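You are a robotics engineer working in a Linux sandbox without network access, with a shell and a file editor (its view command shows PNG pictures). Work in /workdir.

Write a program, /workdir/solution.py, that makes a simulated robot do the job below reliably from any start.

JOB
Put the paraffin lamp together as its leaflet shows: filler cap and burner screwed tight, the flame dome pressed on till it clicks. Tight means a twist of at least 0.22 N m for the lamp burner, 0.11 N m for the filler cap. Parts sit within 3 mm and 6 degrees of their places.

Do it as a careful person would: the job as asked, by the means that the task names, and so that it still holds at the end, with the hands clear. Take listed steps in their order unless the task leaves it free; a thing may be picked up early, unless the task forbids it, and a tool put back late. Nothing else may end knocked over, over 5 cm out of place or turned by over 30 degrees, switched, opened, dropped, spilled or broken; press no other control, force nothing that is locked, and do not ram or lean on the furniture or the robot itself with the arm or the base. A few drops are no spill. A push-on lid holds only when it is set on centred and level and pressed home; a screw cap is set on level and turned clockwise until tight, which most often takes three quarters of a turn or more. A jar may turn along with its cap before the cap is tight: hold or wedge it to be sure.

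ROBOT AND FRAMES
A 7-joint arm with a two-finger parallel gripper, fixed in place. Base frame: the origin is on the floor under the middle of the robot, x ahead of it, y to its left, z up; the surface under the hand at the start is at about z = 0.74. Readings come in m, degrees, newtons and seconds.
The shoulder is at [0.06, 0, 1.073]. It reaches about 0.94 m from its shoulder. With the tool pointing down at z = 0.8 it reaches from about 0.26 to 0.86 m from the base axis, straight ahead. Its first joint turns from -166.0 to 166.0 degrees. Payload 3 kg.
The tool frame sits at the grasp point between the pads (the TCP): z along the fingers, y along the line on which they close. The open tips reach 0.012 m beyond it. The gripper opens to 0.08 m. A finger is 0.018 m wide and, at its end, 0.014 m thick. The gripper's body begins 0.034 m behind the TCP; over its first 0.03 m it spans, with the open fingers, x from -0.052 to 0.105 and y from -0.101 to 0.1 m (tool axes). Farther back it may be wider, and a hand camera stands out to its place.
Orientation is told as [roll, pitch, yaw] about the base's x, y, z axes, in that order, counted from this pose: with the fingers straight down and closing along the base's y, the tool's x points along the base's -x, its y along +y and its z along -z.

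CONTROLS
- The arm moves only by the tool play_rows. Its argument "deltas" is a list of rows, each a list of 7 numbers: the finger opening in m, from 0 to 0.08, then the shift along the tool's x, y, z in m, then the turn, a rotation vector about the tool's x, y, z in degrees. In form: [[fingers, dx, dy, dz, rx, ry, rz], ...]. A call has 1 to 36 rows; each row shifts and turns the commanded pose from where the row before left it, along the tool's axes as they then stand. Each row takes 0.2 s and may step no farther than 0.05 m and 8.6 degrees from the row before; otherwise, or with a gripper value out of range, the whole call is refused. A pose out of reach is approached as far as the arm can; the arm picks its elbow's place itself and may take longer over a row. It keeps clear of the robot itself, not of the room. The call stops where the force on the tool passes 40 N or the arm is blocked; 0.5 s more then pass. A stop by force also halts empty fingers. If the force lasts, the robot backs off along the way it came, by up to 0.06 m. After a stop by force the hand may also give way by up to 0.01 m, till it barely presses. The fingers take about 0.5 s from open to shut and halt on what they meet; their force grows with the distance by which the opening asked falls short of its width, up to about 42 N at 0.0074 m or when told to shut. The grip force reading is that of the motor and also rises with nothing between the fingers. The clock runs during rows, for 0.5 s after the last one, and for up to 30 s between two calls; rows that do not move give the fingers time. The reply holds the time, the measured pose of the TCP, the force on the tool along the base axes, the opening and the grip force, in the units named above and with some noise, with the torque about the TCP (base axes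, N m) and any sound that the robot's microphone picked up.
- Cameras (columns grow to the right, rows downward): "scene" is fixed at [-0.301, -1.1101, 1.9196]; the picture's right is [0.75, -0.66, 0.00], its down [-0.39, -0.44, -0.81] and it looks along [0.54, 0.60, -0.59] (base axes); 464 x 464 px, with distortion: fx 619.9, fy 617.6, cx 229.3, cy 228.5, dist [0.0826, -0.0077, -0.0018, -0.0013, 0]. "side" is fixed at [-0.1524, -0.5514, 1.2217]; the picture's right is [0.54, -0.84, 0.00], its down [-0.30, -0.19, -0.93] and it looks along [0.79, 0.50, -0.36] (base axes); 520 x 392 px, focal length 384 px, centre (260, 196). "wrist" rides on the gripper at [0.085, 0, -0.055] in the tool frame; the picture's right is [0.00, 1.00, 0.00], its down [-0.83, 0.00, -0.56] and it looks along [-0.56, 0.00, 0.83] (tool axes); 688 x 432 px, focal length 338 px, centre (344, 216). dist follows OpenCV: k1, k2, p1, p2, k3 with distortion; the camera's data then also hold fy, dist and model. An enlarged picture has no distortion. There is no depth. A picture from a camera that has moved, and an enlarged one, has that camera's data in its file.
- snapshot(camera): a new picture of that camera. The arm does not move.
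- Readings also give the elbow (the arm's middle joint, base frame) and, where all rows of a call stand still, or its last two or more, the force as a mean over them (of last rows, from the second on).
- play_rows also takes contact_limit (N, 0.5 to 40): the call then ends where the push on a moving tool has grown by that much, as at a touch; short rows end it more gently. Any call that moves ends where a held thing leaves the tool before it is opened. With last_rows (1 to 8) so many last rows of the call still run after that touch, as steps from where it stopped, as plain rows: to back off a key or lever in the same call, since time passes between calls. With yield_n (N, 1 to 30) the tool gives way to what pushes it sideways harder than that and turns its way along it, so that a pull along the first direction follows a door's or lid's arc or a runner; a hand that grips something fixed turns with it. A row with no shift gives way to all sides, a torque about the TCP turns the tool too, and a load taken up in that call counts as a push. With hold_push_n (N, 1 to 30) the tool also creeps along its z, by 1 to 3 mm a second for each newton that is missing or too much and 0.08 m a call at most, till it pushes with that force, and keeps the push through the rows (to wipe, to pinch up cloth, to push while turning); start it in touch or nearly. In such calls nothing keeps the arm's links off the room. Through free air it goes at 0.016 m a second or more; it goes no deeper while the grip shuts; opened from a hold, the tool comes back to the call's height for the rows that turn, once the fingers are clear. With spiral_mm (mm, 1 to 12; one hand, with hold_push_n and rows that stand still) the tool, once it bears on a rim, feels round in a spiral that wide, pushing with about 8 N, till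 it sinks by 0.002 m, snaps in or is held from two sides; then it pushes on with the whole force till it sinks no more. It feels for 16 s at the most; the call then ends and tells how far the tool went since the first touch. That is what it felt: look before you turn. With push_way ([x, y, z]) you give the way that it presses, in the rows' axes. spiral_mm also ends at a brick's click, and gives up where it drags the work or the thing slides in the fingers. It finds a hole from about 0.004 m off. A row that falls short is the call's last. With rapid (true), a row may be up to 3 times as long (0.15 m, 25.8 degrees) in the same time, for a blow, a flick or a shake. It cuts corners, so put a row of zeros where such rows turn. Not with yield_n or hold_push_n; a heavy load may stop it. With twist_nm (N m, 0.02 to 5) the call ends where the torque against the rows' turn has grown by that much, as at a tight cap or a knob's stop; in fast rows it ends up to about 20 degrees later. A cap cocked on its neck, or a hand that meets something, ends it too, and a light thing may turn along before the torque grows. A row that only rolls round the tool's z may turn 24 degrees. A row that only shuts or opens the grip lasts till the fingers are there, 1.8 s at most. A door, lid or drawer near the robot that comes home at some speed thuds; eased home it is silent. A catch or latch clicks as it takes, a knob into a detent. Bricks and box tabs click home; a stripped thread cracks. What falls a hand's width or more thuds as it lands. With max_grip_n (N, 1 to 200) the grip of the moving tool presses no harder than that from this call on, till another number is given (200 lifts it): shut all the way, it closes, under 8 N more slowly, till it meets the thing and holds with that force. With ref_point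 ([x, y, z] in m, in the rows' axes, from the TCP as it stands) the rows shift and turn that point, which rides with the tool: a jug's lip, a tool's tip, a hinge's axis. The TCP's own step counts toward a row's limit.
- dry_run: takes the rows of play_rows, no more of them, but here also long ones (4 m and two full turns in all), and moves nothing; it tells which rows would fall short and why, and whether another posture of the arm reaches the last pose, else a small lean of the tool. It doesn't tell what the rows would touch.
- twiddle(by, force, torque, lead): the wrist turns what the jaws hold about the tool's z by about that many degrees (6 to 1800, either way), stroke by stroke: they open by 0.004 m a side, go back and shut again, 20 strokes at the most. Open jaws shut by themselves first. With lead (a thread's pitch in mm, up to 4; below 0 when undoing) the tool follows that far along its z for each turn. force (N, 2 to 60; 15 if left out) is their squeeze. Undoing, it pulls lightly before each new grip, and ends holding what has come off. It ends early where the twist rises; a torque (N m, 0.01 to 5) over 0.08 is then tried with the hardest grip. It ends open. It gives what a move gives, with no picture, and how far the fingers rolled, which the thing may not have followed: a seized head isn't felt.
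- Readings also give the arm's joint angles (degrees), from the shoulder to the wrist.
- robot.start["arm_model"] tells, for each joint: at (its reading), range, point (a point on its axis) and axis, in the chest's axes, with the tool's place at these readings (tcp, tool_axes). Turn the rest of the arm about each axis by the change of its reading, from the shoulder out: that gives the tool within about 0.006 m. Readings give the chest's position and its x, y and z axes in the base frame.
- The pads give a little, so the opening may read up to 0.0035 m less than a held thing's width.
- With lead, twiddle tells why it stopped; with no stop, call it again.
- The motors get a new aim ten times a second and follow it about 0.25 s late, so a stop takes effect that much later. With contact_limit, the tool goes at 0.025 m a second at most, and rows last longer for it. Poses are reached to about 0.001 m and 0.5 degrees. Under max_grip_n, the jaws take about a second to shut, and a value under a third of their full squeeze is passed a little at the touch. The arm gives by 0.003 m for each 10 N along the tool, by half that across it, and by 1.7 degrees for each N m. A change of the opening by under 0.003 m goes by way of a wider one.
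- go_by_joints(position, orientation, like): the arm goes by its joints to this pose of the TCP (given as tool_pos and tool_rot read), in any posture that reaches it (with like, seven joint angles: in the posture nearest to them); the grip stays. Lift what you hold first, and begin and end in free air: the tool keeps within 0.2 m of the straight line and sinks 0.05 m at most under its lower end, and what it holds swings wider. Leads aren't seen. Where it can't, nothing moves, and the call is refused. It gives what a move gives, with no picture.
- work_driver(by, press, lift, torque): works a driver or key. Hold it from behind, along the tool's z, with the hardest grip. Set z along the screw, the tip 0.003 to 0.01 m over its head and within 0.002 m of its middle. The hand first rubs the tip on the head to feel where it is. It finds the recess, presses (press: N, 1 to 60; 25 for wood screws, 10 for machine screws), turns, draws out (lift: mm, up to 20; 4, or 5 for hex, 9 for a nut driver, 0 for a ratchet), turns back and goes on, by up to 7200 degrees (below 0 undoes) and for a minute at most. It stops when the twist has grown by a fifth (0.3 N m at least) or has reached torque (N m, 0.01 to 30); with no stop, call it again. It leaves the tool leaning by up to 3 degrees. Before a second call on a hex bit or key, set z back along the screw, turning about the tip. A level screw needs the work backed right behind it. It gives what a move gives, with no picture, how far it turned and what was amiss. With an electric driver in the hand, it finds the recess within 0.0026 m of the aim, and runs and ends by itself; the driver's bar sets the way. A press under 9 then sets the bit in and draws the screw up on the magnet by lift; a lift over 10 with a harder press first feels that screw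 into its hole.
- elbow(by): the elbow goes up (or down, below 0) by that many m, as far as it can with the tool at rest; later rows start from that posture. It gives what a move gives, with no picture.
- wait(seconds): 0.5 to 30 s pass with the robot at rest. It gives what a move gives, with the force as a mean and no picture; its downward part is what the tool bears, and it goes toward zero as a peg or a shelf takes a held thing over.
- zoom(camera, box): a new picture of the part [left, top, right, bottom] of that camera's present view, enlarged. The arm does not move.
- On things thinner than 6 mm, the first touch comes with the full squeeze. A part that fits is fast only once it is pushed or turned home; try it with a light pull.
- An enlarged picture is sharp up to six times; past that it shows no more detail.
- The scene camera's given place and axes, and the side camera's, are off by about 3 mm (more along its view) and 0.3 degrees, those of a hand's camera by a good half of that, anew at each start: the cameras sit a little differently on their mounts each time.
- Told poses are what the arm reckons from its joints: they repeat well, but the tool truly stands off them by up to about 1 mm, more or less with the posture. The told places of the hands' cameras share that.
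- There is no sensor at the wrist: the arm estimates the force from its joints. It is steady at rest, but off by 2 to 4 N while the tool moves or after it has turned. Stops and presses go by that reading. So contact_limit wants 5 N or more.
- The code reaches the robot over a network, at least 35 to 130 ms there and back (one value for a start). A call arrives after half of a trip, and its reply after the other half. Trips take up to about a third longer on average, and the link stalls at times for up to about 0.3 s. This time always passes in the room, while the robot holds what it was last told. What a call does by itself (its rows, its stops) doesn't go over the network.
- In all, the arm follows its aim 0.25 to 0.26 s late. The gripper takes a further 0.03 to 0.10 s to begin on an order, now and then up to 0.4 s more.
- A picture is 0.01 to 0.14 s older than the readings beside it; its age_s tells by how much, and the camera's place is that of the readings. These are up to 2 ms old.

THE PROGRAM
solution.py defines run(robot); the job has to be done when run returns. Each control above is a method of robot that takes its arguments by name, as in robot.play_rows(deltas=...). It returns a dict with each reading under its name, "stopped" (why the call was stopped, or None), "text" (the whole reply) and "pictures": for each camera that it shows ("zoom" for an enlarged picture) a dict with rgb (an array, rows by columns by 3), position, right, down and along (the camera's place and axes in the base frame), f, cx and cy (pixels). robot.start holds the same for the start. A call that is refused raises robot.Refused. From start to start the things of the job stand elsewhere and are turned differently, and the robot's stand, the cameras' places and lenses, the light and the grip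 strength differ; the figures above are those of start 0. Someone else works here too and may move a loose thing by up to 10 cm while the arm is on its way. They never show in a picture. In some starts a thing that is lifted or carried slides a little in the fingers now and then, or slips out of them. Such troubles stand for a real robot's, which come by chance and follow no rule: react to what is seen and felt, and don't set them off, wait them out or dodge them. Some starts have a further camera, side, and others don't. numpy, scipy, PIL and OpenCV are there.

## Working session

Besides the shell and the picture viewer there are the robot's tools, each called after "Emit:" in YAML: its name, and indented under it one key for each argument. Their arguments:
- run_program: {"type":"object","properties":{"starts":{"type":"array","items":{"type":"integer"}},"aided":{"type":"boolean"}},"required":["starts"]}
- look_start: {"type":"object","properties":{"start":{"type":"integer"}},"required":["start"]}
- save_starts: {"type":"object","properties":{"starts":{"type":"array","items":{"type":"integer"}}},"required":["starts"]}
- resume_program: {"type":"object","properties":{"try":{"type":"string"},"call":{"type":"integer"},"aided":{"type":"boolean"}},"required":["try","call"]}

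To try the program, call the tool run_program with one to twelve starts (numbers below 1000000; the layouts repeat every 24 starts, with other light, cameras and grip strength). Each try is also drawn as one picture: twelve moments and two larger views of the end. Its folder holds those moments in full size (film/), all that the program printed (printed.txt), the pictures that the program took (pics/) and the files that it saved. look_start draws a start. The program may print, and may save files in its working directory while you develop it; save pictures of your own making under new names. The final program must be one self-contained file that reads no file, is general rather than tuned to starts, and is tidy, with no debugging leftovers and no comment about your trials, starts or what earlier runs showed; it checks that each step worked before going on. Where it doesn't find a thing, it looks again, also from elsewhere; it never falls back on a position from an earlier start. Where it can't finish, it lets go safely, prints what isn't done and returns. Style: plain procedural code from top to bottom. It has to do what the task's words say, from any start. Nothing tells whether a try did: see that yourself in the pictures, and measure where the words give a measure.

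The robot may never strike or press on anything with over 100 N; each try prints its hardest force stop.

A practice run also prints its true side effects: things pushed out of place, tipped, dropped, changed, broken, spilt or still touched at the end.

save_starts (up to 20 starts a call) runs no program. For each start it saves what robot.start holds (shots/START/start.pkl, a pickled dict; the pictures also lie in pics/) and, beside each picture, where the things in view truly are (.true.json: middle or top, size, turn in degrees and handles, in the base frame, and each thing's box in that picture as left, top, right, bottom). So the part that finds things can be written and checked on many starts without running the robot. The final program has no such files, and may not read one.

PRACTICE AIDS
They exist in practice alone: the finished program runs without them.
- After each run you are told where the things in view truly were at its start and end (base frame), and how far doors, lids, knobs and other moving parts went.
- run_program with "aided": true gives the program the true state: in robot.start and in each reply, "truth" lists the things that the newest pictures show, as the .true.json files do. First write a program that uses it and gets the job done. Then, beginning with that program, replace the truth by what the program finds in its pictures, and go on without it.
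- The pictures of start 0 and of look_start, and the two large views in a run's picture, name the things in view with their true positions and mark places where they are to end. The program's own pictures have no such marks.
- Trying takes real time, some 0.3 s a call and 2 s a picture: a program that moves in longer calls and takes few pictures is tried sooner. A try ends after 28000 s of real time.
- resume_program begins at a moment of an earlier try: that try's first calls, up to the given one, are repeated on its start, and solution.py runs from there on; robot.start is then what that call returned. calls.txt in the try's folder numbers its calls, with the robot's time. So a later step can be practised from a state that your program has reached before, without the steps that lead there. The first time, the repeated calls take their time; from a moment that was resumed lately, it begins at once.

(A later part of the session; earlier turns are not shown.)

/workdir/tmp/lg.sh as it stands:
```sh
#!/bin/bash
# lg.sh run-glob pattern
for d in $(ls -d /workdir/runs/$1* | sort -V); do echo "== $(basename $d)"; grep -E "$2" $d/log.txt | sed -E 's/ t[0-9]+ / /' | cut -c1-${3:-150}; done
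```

```bash
cd /workdir; tmp/lg.sh 016_start5 "cal|inhand|set |placed|stroke|probe|screwed|HEARD|pressed|dome \[|TROUBLE"; tmp/lg.sh 016_start0 "cal|inhand|set |placed|stroke|probe|screw|HEARD|pressed|dome \[|TROUBLE|pick"
```

```text
== 016_start5
38 cal [0.151 0.065 0.106 0.217 0.046 0.065 0.16] [1.01 0.061 -1] [-0.115 0.18 0.042] -1.16
55 inhand cap 0.38 0.931 [0.276 -0.634 -1.1] [-0.003 -0.376 -0] fit02
63 inhand cap 0.387 0.921 [0.112 -0.53 -0.691] [-0.03 -0.392 -0] fit03
77 set cap 0.1 err[0.2 0.6]
80 placed cap [0.5 -0.9 1.6] [-0.098 -0.238]
96 stroke 225 [0.058 -0.099 -1.04] (-4 3.2 4.5) (-0.27 -0.31 -0.04) False
105 stroke 451 [0.2 -0.5 -2.6] (-3.5 2.3 7.6) (-0.16 -0.17 0.05) False
114 stroke 677 [0.4 -0.6 -3.6] (-2.2 2.2 4.4) (-0.24 -0.19 0.02) False
123 stroke 903 [0.6 -0.3 -5] (-4.6 1.4 5) (0.06 -0.29 0) False
132 stroke 954 [0.6 0.1 -5.1] (-3.1 -1.4 0) (0.06 -0.27 0.1) True
138 probe [0 0.1 0.18 0.18 0.25 0.11 0.15 0.15] [0.6 0.2 -5.3]
147 stroke 1.11e+03 [0.6 -0.5 -6.7] (0 0.6 2.4) (-0.18 0.06 -0.06) True
153 probe [0 -0.06 0.07 -0.07 -0.03 0.04 0.07 0] [0.7 -0.2 -6.7]
162 stroke 1.14e+03 [0.7 -0.3 -6.5] (2.4 -0.7 0.5) (-0.02 0.15 0) True
168 probe [0 0 0.26 0.18 0.07 0 0.03 0.11] [0.6 -0.1 -6.6]
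177 stroke 1.17e+03 [0.4 -0.3 -6.8] (2.7 2.2 -0.9) (-0.3 0.21 0.2) True
183 probe [0 0.2 0.22 0.15 0.08 0.12 0.16 0.13] [0.5 0 -6.8]
191 stroke 1.32e+03 [0.1 -1.4 -8] (0.9 1.7 1.9) (-0.2 0.13 -0.08) True
197 probe [0 -0.08 0.15 0.13 0.1 0.01 0.17 -0.03] [0.3 -0.8 -8]
206 stroke 1.35e+03 [0.5 0 -6.8] (-1 0.4 1.4) (0.03 -0.04 0.02) True
212 probe [0 0.02 0.32 0.09 0.1 0.19 0.01 0.13] [0.8 0.1 -6.9]
221 stroke 1.41e+03 [0.4 0.5 -7.1] (0.4 2.1 0.8) (-0.04 0.07 -0.08) True
227 probe [0 -0.08 0.08 0.11 0.03 0.1 0.02 0.14] [0.5 1 -7]
236 stroke 1.44e+03 [-0.4 0 -6.3] (-1.1 1.2 -1.5) (-0.01 -0.09 0.16) True
238 probe [0 0.16 0.24 0.29] [-0.4 0.2 -6.4]
247 stroke 1.46e+03 [-0 0.2 -6.6] (-2.3 1.1 -0.6) (-0.06 -0.08 0.18) True
253 probe [0 0.18 0.14 0.33 0.13 0.13 0.06 0.15] [0.6 0.5 -6.7]
262 stroke 1.49e+03 [0.1 0 -7] (0.1 0.9 -1.1) (-0.08 0.02 0.1) True
268 probe [0 0.1 0.37 0.17 0.11 0.16 0.05 0.18] [0.1 0.6 -6.9]
276 stroke 1.52e+03 [0.2 -0.4 -6.5] (0.2 0.9 -1.3) (-0.15 0.02 0.09) True
282 probe [0 0.09 0.21 0.15 0.1 -0.03 -0.03 0.06] [0.4 0.1 -6.5]
291 stroke 1.55e+03 [-0.1 0.2 -6.6] (0.2 0 -1.1) (-0.1 -0.03 0.12) True
295 probe [0 0.12 0.4 0.21 0.19 0.22] [-0 0.7 -6.7]
304 stroke 1.57e+03 [-0 0.4 -6.2] (0.7 0 0.8) (0.05 0.09 0.09) True
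306 probe [0 0.09 0.31 0.33] [0.1 0.5 -6.2]
310 screwed cap [3 -0.3 1]
329 inhand wick 0.431 0.74 [0.264 -0.458 0.174] [-0.185 0.354 0] fit08
337 inhand wick 0.589 0.697 [-0.087 -0.099 0.044] [-0.058 -0.299 0] fit09
348 set wick 0.103 err[ 0.  -0.3]
351 placed wick [1.5 0.2 0.7] [0.012 -0.316]
371 inhand burner 0.437 0.84 [0.268 -0.733 -0.915] [0.19 -0.016 -0] fit13
378 inhand burner 0.528 0.848 [0.53 -0.536 -1.09] [0.159 -0.041 -0] fit14
386 set burner -0.8 err[ 0.9 -0.4]
389 placed burner [0.68 -0.17 0.681] [-0.075 -0.076]
407 stroke 226 [-1.3 0.7 -1.7] (-11.1 5.7 8.6) (-0.12 -0.41 -0.09) False
416 stroke 452 [-1.6 0.8 -2.5] (-7.8 4.7 8.2) (-0.02 -0.24 0.15) False
425 stroke 678 [-1.3 0.4 -4.3] (-4.8 0.8 7.5) (0.14 -0.17 -0.11) False
434 stroke 904 [-1 0.5 -5.4] (-5.8 2.5 7.1) (0.04 -0.41 0.05) False
441 stroke 1.1e+03 [-1.2 -0.5 -7] (-2.2 3.2 2.1) (-0.5 -0.08 -0.06) True
443 probe [0 -0.06 0.56 0.49] [-0.7 -0.8 -6.8]
452 stroke 1.12e+03 [0.1 0 -6.6] (0.8 1.5 -0.9) (-0.03 0.09 0.02) True
454 probe [0 0.02 0.46 0.39] [-0.2 0 -6.7]
458 screwed burner [-0.275 0.893 0.926]
478 inhand dome 0.436 0.919 [0.06 -0.621 -0.452] [0.127 -0.037 0] fit19
486 inhand dome 0.839 0.945 [0.45 -0.045 -0.066] [0.094 -0.119 -0] fit20
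498 HEARD snap play_rows
498 set dome -1.3 err[ 0.5 -0.3]
499 HEARD pop play_rows
501 placed dome [-0.181 0.898 -0.128] [0.121 -0.042]
508 HEARD snap play_rows
512 HEARD pop play_rows
514 HEARD snap play_rows
516 HEARD pop play_rows
516 pressed 1.96 snappopsnappop
518 dome [-0.1 0.9 1.4]
536 inhand ring 0.719 0.782 [0.307 -0.146 -0.886] [0.115 -0.145 -0] fit25
544 inhand ring 0.738 0.81 [0.308 -0.212 -1.01] [0.079 -0.057 -0] fit26
551 set ring -0.4 err[ 1.5 -0.7]
554 placed ring [0.267 0.835 0.739] [-0.347 -0.16]
570 inhand chimney 0.529 0.804 [0.484 0.723 -0.432] [-0.256 0.051 0] fit30
578 inhand chimney 0.556 0.763 [0.993 0.49 -0.625] [-0.24 0.06 -0] fit31
588 set chimney -0.398 err[0.8 0.1]
591 placed chimney [-0.285 -0.447 0.621] [-0.172 -0.023]
608 inhand shade 0.737 0.951 [0.754 -0.368 -1.23] [0.079 0.092 -0] fit35
616 inhand shade 0.433 0.892 [0.3 -0.9 -1.4] [0.065 -0.011 0] fit36
625 set shade -0.00959 err[ 0.8 -1.1]
628 placed shade [0.4 1.2 1.8] [0.164 -0.077]
== 016_start0
37 cal [0.512 0.084 0.335 0.191 0.21 0.123 0.541 0.323] [3 2.1 -0.5] [-0.057 -0.229 0.201] -1.48
38 pick cap ((1.48 0)) [-37.9 60.5 -0 62.2 -0 57.3 82.1]
57 inhand cap 0.231 0.919 [0.746 1.03 -0.578] [-0.032 -0.817 0] fit02
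63 inhand cap 0.312 0.898 [0.214 0.668 -0.332] [-0.028 -1.01 0] fit03
77 set cap 0.5 err[ 0.2 -2.1]
80 placed cap [-0 0.5 2.1] [-0.016 0.599]
80 screw cap -195 105
97 stroke 164 [-0.894 0.659 -0.818] (1.6 0.4 -0.6) (0.1 0.58 0.17) True
103 probe [0 0.17 0.14 0.07 0.01 0 0.01 0.15] [-0.794 0.759 -1.02]
112 stroke 221 [-0.094 0.059 -0.618] (1.1 -1.1 -0.1) (0.04 0.2 0.05) True
118 probe [0 0.05 0.2 0.1 0.1 0.1 0.12 0] [-0.394 -0.141 -0.718]
127 stroke 348 [-0.6 0.3 -1.9] (0.1 -0.6 1.2) (0.21 0.09 0.03) True
133 probe [0 0.03 0.05 0.13 0.07 0.06 0.14 0.18] [-0.7 0.4 -2]
142 stroke 493 [-1.7 -0.7 -2.9] (1.7 -1.1 -0.6) (0.21 0.35 0.12) True
148 probe [0 0.12 0.02 -0.01 -0.1 -0.03 0.01 0.06] [-2.3 -0.3 -3.1]
157 stroke 683 [-1.5 0.5 -4] (1.8 0.4 -2.5) (0.13 0.52 0.19) True
163 probe [0 0.19 0.3 0.17 0.12 0.14 0.14 0.19] [-1.5 0.9 -4.2]
172 stroke 902 [-1.1 0.7 -6.1] (3.2 1.1 0.2) (0.35 0.9 0.19) True
177 probe [0 0.19 0.13 0.08 0.23 0.21 0.25] [-0.9 0.9 -6.2]
186 stroke 1.08e+03 [0 0.5 -5.2] (2.4 0.3 -0.5) (0.04 0.66 0.18) True
188 probe [0 0.18 0.41 0.31] [-0.1 0.5 -5.2]
192 screwed cap [1.3 -0.7 1.8]
193 pick wick ((1.4 0)) [-18.1 34.3 -0 99.5 -0 46.2 -168]
211 inhand wick 0.524 0.729 [0.064 0.155 0.111] [0.345 0.131 -0.001] fit08
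219 inhand wick 0.538 0.625 [-1.13 0.319 -0.416] [0.171 -0.708 -0.001] fit09
238 set wick 0.000635 err[ 0.8 -1.9]
241 placed wick [0.239 -0.343 1.24] [0.431 -0.298]
242 pick burner ((1.44 0)) [-32.5 19.9 -0 125 -0 35.5 -162]
258 inhand burner 0.467 0.795 [1.04 0.577 -0.609] [-0.102 -0.253 -0] fit13
265 inhand burner 0.578 0.804 [1.3 0.5 -0.7] [0.01 -0.006 -0] fit14
277 set burner 0.199 err[ 1.1 -1.5]
280 placed burner [0.995 -0.37 0.57] [0.131 0.075]
280 screw burner -195 105
298 stroke 152 [-1.5 0.4 -1] (2.6 -0.2 -1.8) (0.14 0.79 0.14) True
304 probe [0 0.14 0.03 0.09 0.12 0.25 0.34 0.15] [-1.6 0.7 -1.1]
313 stroke 402 [-0.7 0.3 -2.4] (-4.3 -1.6 4.4) (0.49 0.89 0.23) False
319 probe [0 0.23 0.31 0.38 0.24 0.33 0.23 0.33] [-0.8 0.2 -2.5]
328 stroke 651 [-1.1 1 -4] (2.7 -1.5 1.4) (0.38 0.83 0.21) True
334 probe [0 0.21 0.08 0.16 0.17 0.14 0.09 0.15] [-1 1.1 -4.1]
343 stroke 901 [-1 1.5 -5.6] (-5.4 0.3 3.8) (0.23 0.87 0.28) False
347 probe [0 0.28 0.36 0.28 0.3 0.38] [-0.7 1.6 -5.7]
356 stroke 1.09e+03 [-0.8 0.8 -7.1] (1.1 -1.6 1.7) (0.2 0.75 0.13) True
358 probe [0 0.13 0.97 0.78] [-0.7 0.8 -7]
362 screwed burner [1.3 -0.4 1.4]
363 pick dome ((1.44 0)) [-12.3 32.8 -0 110 -0 37.1 -162]
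382 inhand dome 0.464 0.934 [0.645 0.615 -0.33] [-0.034 -0.276 0] fit19
390 inhand dome 0.336 0.924 [0.683 0.953 -0.557] [-0.065 -0.267 0.001] fit20
402 HEARD snap play_rows
402 set dome -1.5 err[ 0.4 -1.5]
403 HEARD pop play_rows
405 placed dome [1.19 -0.411 0.028] [0.344 0.053]
412 HEARD snap play_rows
415 HEARD pop play_rows
415 pressed 1.38 snappop
417 dome [1.2 -0.5 1.4]
418 pick ring ((1.45 0)) [-4.2 21.1 -0 136 -0 22.4 -164]
433 inhand ring 0.612 0.604 [0.562 0.534 -0.574] [0.235 0.288 -0.001] fit25
441 inhand ring 0.564 0.732 [0.3 0.8 -1.3] [-0.007 -0.334 0.001] fit26
453 set ring -0.3 err[ 0.8 -2.2]
456 placed ring [-0.028 -0.966 0.694] [0.128 0.214]
457 pick chimney ((-inf 0) (-inf 15) (1.23 25)) [-6.6 57.7 -0.5 57.4 -1.4 39.9 -176]
476 inhand chimney 0.436 0.74 [0.667 -0.168 -0.657] [0.42 -0.062 0] fit30
481 inhand chimney 0.492 0.696 [0.422 -0.234 -0.483] [0.339 -0.076 -0] fit31
490 set chimney -0.199 err[ 0.3 -1.9]
493 placed chimney [0.492 -0.342 1.07] [0.101 -0.169]
494 pick shade ((0.9 62)) [43.4 25.1 -6.9 123 -111 41.9 -32.7]
514 inhand shade 0.564 0.928 [1.1 0.7 -1.4] [0.126 -0.076 -0] fit35
522 inhand shade 0.705 0.847 [1 0.1 -1.8] [0.065 -0.54 0.001] fit36
535 set shade -0.313 err[ 1.1 -1.9]
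538 placed shade [0.3 1.3 2.2] [-0.124 -0.272]
```

View /workdir/runs/016_start5/film.png

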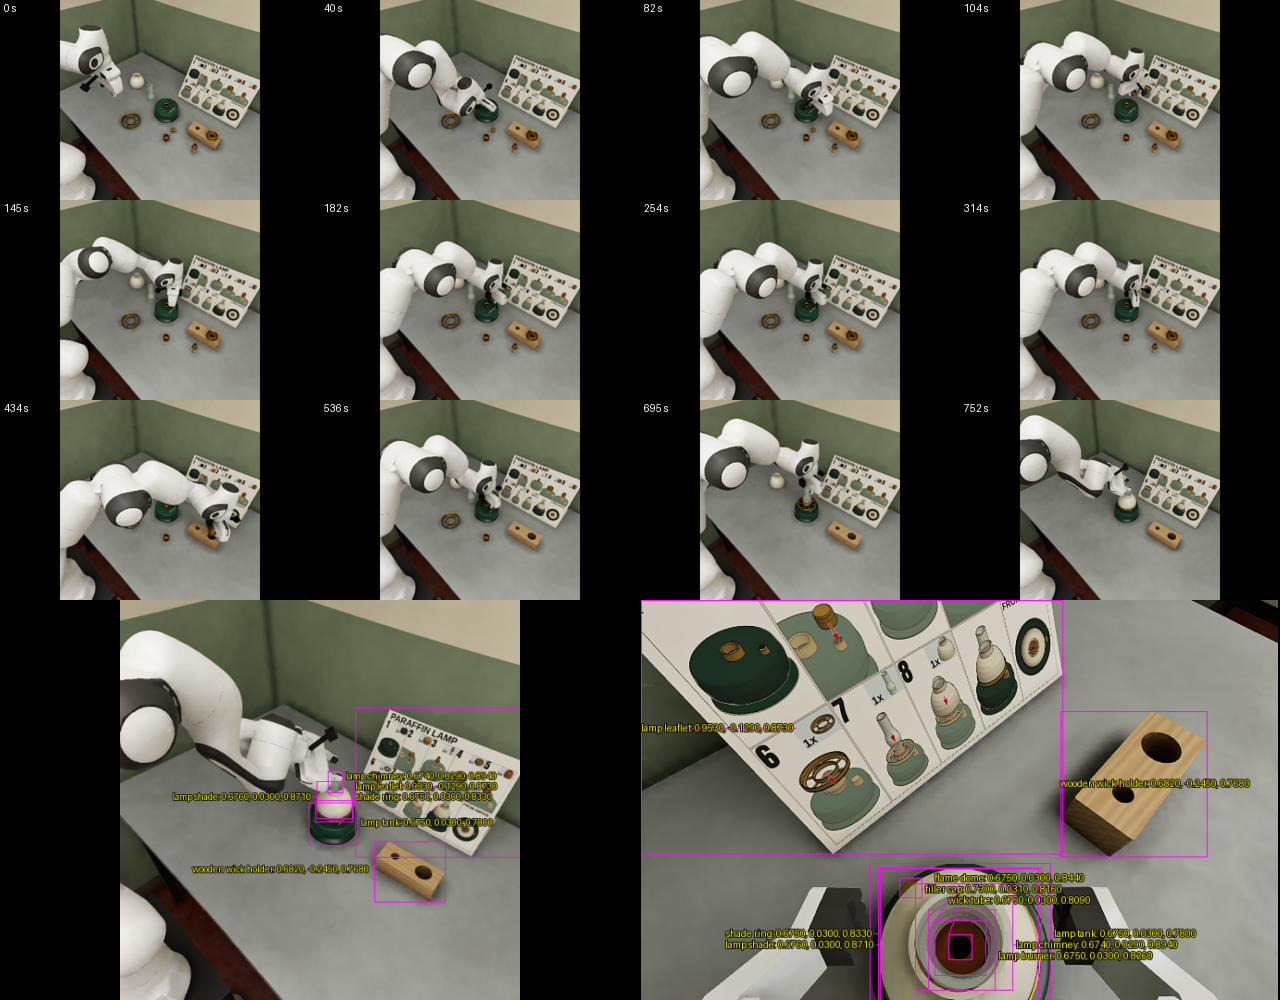

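```bash
cd /workdir && cat dev/build.sh && wc -l dev/*.py && cat dev/p0_head.py dev/p1_arm.py
```

```text
#!/bin/bash
# build.sh dev|final
cd /workdir/dev
if [ "$1" = final ]; then cat p0_head.py p1_arm.py p2_vision.py p3_plan.py p4_job.py | grep -v '# DEV$' > ../solution.py
else cat p0_head.py p1_arm.py p2_vision.py p3_plan.py p4_job.py dev_only.py $2 > ../solution.py; fi
python3 -c "import ast;ast.parse(open('/workdir/solution.py').read())" && wc -l ../solution.py
   54 dev/ba.py
   69 dev/ba2.py
   37 dev/dev_only.py
   11 dev/e1.py
   30 dev/e2.py
   22 dev/e3.py
   46 dev/e4.py
   29 dev/e5.py
    9 dev/e6.py
   26 dev/exp_base.py
   19 dev/exp_help.py
   53 dev/lib0.py
   41 dev/m1.py
   81 dev/p0_head.py
  124 dev/p1_arm.py
  324 dev/p2_vision.py
   97 dev/p3_plan.py
  349 dev/p4_job.py
   59 dev/rev.py
   13 dev/util.py
   19 dev/x1.py
 1512 total
import cv2
import numpy as np
from scipy.spatial import cKDTree
from scipy.spatial.transform import Rotation

TABLE = 0.74
UP = np.array([0.0, 0.0, 1.0])
DOWN = np.diag([-1.0, 1.0, -1.0])

# Profiles of the round things: (radius, height) in mm, up the outside and down the inside.
PROFILES = {
    "tank": [(77.5, 0), (77.5, 5), (66, 14), (68.5, 18), (73.8, 27), (75.8, 45), (73, 62), (68.5, 66), (0, 66)],
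    "neck": [(16.5, 66), (16.5, 78.7), (15.5, 80), (13.6, 80), (12.3, 78.5), (12.3, 66)],
    "spout": [(7.9, 66), (7.9, 75.8), (6.6, 77), (6.2, 77), (0, 77)],
    "cap": [(13.2, 0), (13.2, 15.2), (11.7, 16.7), (0, 16.7)],
    "wick": [(8, 0), (8, 39), (10.3, 39), (10.3, 50), (15.4, 50), (15.4, 51.3), (14.5, 52.2), (9.4, 52.2),
             (9.4, 74.8), (8.4, 75.9), (7.5, 75.9), (7.5, 78), (6.8, 78.8), (0, 78.8)],
    "burner": [(29.5, 11.5), (29.5, 15.5), (26.2, 16.2), (26.1, 30.2), (25.4, 31), (24.4, 31), (23.2, 29.6),
               (23.2, 16.1), (10.3, 15.9), (10.4, 12)],
    "dome": [(17.3, 0), (17.3, 24.8), (14.8, 31.1), (10.4, 35), (7.3, 35), (7.3, 26)],
    "ring": [(57.35, 0), (57.35, 12.2), (54.6, 12), (54.6, 2.1), (48.6, 2), (48.5, 0)],
    "hub": [(29.6, 0), (29.5, 10.7), (27.3, 10.4), (27.2, 0)],
    "chimney": [(22.5, 0), (22.4, 17), (26.1, 33.2), (26.2, 42.2), (19.2, 67.8), (17.9, 79), (17.9, 135), (15, 135)],
    "shade": [(53.3, 0), (53.3, 13.3), (52.5, 26), (48.2, 41.8), (36, 59.9), (25.2, 68), (25.2, 84), (22.1, 84),
              (22.2, 68)],
}
PROFILES = {name: np.array(profile) / 1000 for name, profile in PROFILES.items()}
PIECES = {"tank": ["tank", "neck"], "ring": ["ring", "hub"]}

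# How a loose thing shows: its colour, the height of its bottom and bands of (height, inner, outer radius), in mm.
LOOKS = {
    "tank": ("green", 0, [(20, 20, 66), (45, 20, 73), (65, 20, 68)]),
    "shade": ("white", 0, [(10, 20, 51), (40, 25, 47), (60, 25, 35)]),
    "ring": ("brass", 0, [(6, 50, 57), (6, 26, 30)]),
    "burner": ("brass", 44, [(14, 12, 28), (29, 12, 25)]),
    "dome": ("copper", 0, [(5, 0, 16), (22, 0, 16)]),
    "wick": ("brass", 0, [(43, 0, 9), (51, 0, 14), (65, 0, 8)]),
    "cap": ("brass", 0, [(3, 0, 12), (15, 0, 12)]),
    "chimney": ("glass", 0, [(10, 0, 20), (40, 0, 24), (85, 0, 16), (125, 0, 16)]),
}

# The leaflet and the burner's holder: half length and cross-section (depth, height), in m.
PRISMS = {
    "leaflet": (0.21, [(-0.097, 0), (0.097, 0), (0.045, 0.265)]),
    "holder": (0.085, [(-0.035, 0), (0.035, 0), (0.035, 0.055), (-0.035, 0.055)]),
}

# The parts in the leaflet's order, in mm. tips: the fingertips' height over the part's bottom; width: where it is
# gripped; over: the height that it has to pass over; rest, home: its bottom's height when set on and when fast.
STEPS = {
    "cap": dict(tips=4.5, width=26.4, over=80, rest=73.6, home=67.7, guide=["spout"], twist=0.11),
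    "wick": dict(tips=55.5, width=18.8, over=80, rest=29.7, home=29.7, guide=["neck"]),
    "burner": dict(tips=18, width=52.3, over=109, rest=77.3, home=71, guide=["neck", "wick"], twist=0.22),
    "dome": dict(tips=17, width=34.6, over=109, rest=88, home=86.5, guide=["burner"]),
    "ring": dict(tips=3.5, width=59.1, over=122, rest=87, home=87, guide=["burner"]),
    "chimney": dict(tips=113, width=35.8, over=122, rest=87, home=87, guide=["burner", "ring"]),
    "shade": dict(tips=68.5, width=50.4, over=222, rest=89, home=89, guide=["burner", "ring", "chimney"]),
}

# Boxes round the hand's body and its camera: from and to along the tool's x, y and z, in m.
HAND = [(-0.022, 0.022, -0.102, 0.102, -0.07, -0.035), (-0.031, 0.031, -0.104, 0.102, -0.11, -0.07),
        (-0.036, 0.036, -0.1, 0.092, -0.15, -0.11), (-0.053, -0.03, -0.035, 0.035, -0.08, -0.04),
        (0.03, 0.112, -0.015, 0.015, -0.1, -0.044)]

# Views over the table: distance from the shoulder, height, bearing, heading against the bearing, lean.
SURVEY = [(0.38, 1.15, 25, 0, -5), (0.38, 1.15, -8, 0, -5), (0.38, 1.15, -40, 0, -5), (0.48, 1.16, -35, 0, 25),
          (0.48, 1.16, 15, 0, 25), (0.62, 1.13, 20, 180, 40), (0.62, 1.13, -8, 180, 40), (0.62, 1.13, -35, 180, 40)]

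# Views of the tank's neck for checking the hand camera: its place in the tool frame, lean, heading.
CHECK_VIEWS = [((0.01, 0, 0.05), 30, 180), ((0, 0.1, 0.06), 0, 180), ((0, -0.1, 0.06), 0, 90), ((-0.02, 0, 0.13), 0, 90),
               ((0.01, 0, 0.05), 0, 0), ((0, 0.1, 0.06), 0, 0), ((0, -0.1, 0.06), 0, -90), ((0.06, 0, 0.08), 0, -90)]

GRIP = 28
LEAD = 0.002
LEVEL = 0.005 * np.eye(6)[:2]

state = {}


class Trouble(Exception):
    """A step did not work out."""


# ---------------------------------------------------------------- arm geometry

def turn(vector):
    return Rotation.from_rotvec(vector).as_matrix()


def tool_axes(yaw, pitch=0.0):
    """Tool axes for a heading and a lean; a positive lean raises the hand camera."""
    return Rotation.from_euler("yz", [pitch, yaw], degrees=True).as_matrix() @ DOWN


def chain(angles):
    """Joint places, joint axes, TCP and tool axes for each row of joint angles."""
    model = state["model"]
    change = np.radians(np.atleast_2d(angles) - model["at"])
    R = np.tile(np.eye(3), (len(change), 1, 1))
    shift = np.tile(state["chest"], (len(change), 1))
    places, axes = [], []
    for j in range(7):
        places.append(R @ model["point"][j] + shift)
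        axes.append(R @ model["axis"][j])
        step = turn(axes[j] * change[:, j:j + 1])
        shift = np.einsum("nij,nj->ni", step, shift - places[j]) + places[j]
        R = step @ R
    return np.stack(places, 1), np.stack(axes, 1), R @ model["tcp"] + shift, R @ model["tool_axes"].T


def bearing(p):
    """Direction of places from the shoulder, in degrees."""
    d = np.asarray(p)[..., :2] - state["shoulder"][:2]
    return np.degrees(np.arctan2(d[..., 1], d[..., 0]))


def limits():
    """The joints' working ranges: off their ends, with the arm ahead and the elbow bent."""
    low, high = state["model"]["range"].T
    return np.maximum(low + 6, [-100, -90, -90, 38, -150, -30, -360]), high - 6


def solve(p, R, seed=None):
    """Joint angles for rows of tool poses, and whether each is reached with room to spare.

    Without a seed the arm is kept upright; with one it stays near that posture."""
    p, R = np.reshape(p, (-1, 3)), np.reshape(R, (-1, 3, 3))
    low, high = limits()
    if seed is None:
        seed = np.tile([0.0, 10, 0, 110, 0, 55, 0], (len(p), 1))
        seed[:, 0] = bearing(p)
        yaw = np.degrees(np.arctan2(-R[:, 0, 1], R[:, 1, 1]))
        seed[:, 6] = (seed[:, 0] - yaw + 225) % 360 - 225
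    q = np.clip(np.broadcast_to(seed, (len(p), 7)), low, high)
    home = q.copy()
    for step in range(45):
        places, axes, tcp, now = chain(q)
        miss = np.hstack([p - tcp, 0.3 * Rotation.from_matrix(R @ now.transpose(0, 2, 1)).as_rotvec()])
        J = np.concatenate([np.cross(axes, tcp[:, None] - places), 0.3 * axes], 2)
        inverse = J @ np.linalg.inv(J.transpose(0, 2, 1) @ J + 1e-4 * np.eye(6))
        wish = 0.15 * (home - q) * [0, 0, 1, 0, 0.3, 0, 0]
        wish += np.maximum(low + 10 - q, 0) - np.maximum(q - high + 10, 0)
        wish = np.radians(wish) * (step < 35)
        change = wish + np.einsum("nij,nj->ni", inverse, miss - np.einsum("nji,nj->ni", J, wish))
        change *= np.minimum(1, 0.3 / (np.abs(change).max(1, keepdims=True) + 1e-9))
        q = np.clip(q + np.degrees(change), low, high)
    return q, np.linalg.norm(miss, axis=1) < 5e-4


# ---------------------------------------------------------------- moving

def call(name, **arguments):
    try:
        reply = getattr(state["robot"], name)(**arguments)
    except state["robot"].Refused as refusal:
        raise Trouble(f"{name} was refused: {refusal}")
    if "tool_pos" in reply:
        state["reading"] = reply
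    state["sounds"] += str(reply.get("heard", ""))
    return reply


def tool():
    reading = state["reading"]
    return np.array(reading["tool_pos"]), Rotation.from_euler("xyz", reading["tool_rot"], degrees=True).as_matrix() @ DOWN


def joints():
    return np.array(state["reading"]["joint angles"], float)


def glide(p, R=None, step=0.02, **options):
    """Move the tool along a straight line, in rows of at most `step`; tells why it stopped, if it did."""
    start, now = tool()
    swing = np.zeros(3) if R is None else Rotation.from_matrix(now.T @ R).as_rotvec()
    count = int(max(1, np.ceil(np.linalg.norm(p - start) / step), np.ceil(np.degrees(np.linalg.norm(swing)) / 6)))
    rows = [[state["opening"], *((p - start) / count @ now @ turn(swing * k / count)), *np.degrees(swing / count)]
            for k in range(count)]
    for first in range(0, count, 36):
        stopped = call("play_rows", deltas=np.array(rows[first:first + 36]).tolist(), **options)["stopped"]
        if stopped:
            return stopped
    return None


def settle(p, R):
    """Take out the small lag that is left after a move."""
    for _ in range(4):
        at, now = tool()
        swing = Rotation.from_matrix(now.T @ R).as_rotvec()
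        if np.linalg.norm(p - at) < 0.0003 and np.linalg.norm(swing[:2]) < 0.0035:
            return
        glide(at + 0.7 * (p - at), now @ turn(0.7 * swing))


def set_fingers(opening, **options):
    state["opening"] = opening
    return call("play_rows", deltas=[[opening, 0, 0, 0, 0, 0, 0]] * 2, **options)


def jump(q):
    """Go by the joints to the posture q."""
    _, _, p, R = chain(q)
    angles = Rotation.from_matrix(R[0] @ DOWN).as_euler("xyz", degrees=True)
    return call("go_by_joints", position=p[0].tolist(), orientation=angles.tolist(), like=q.tolist())
```

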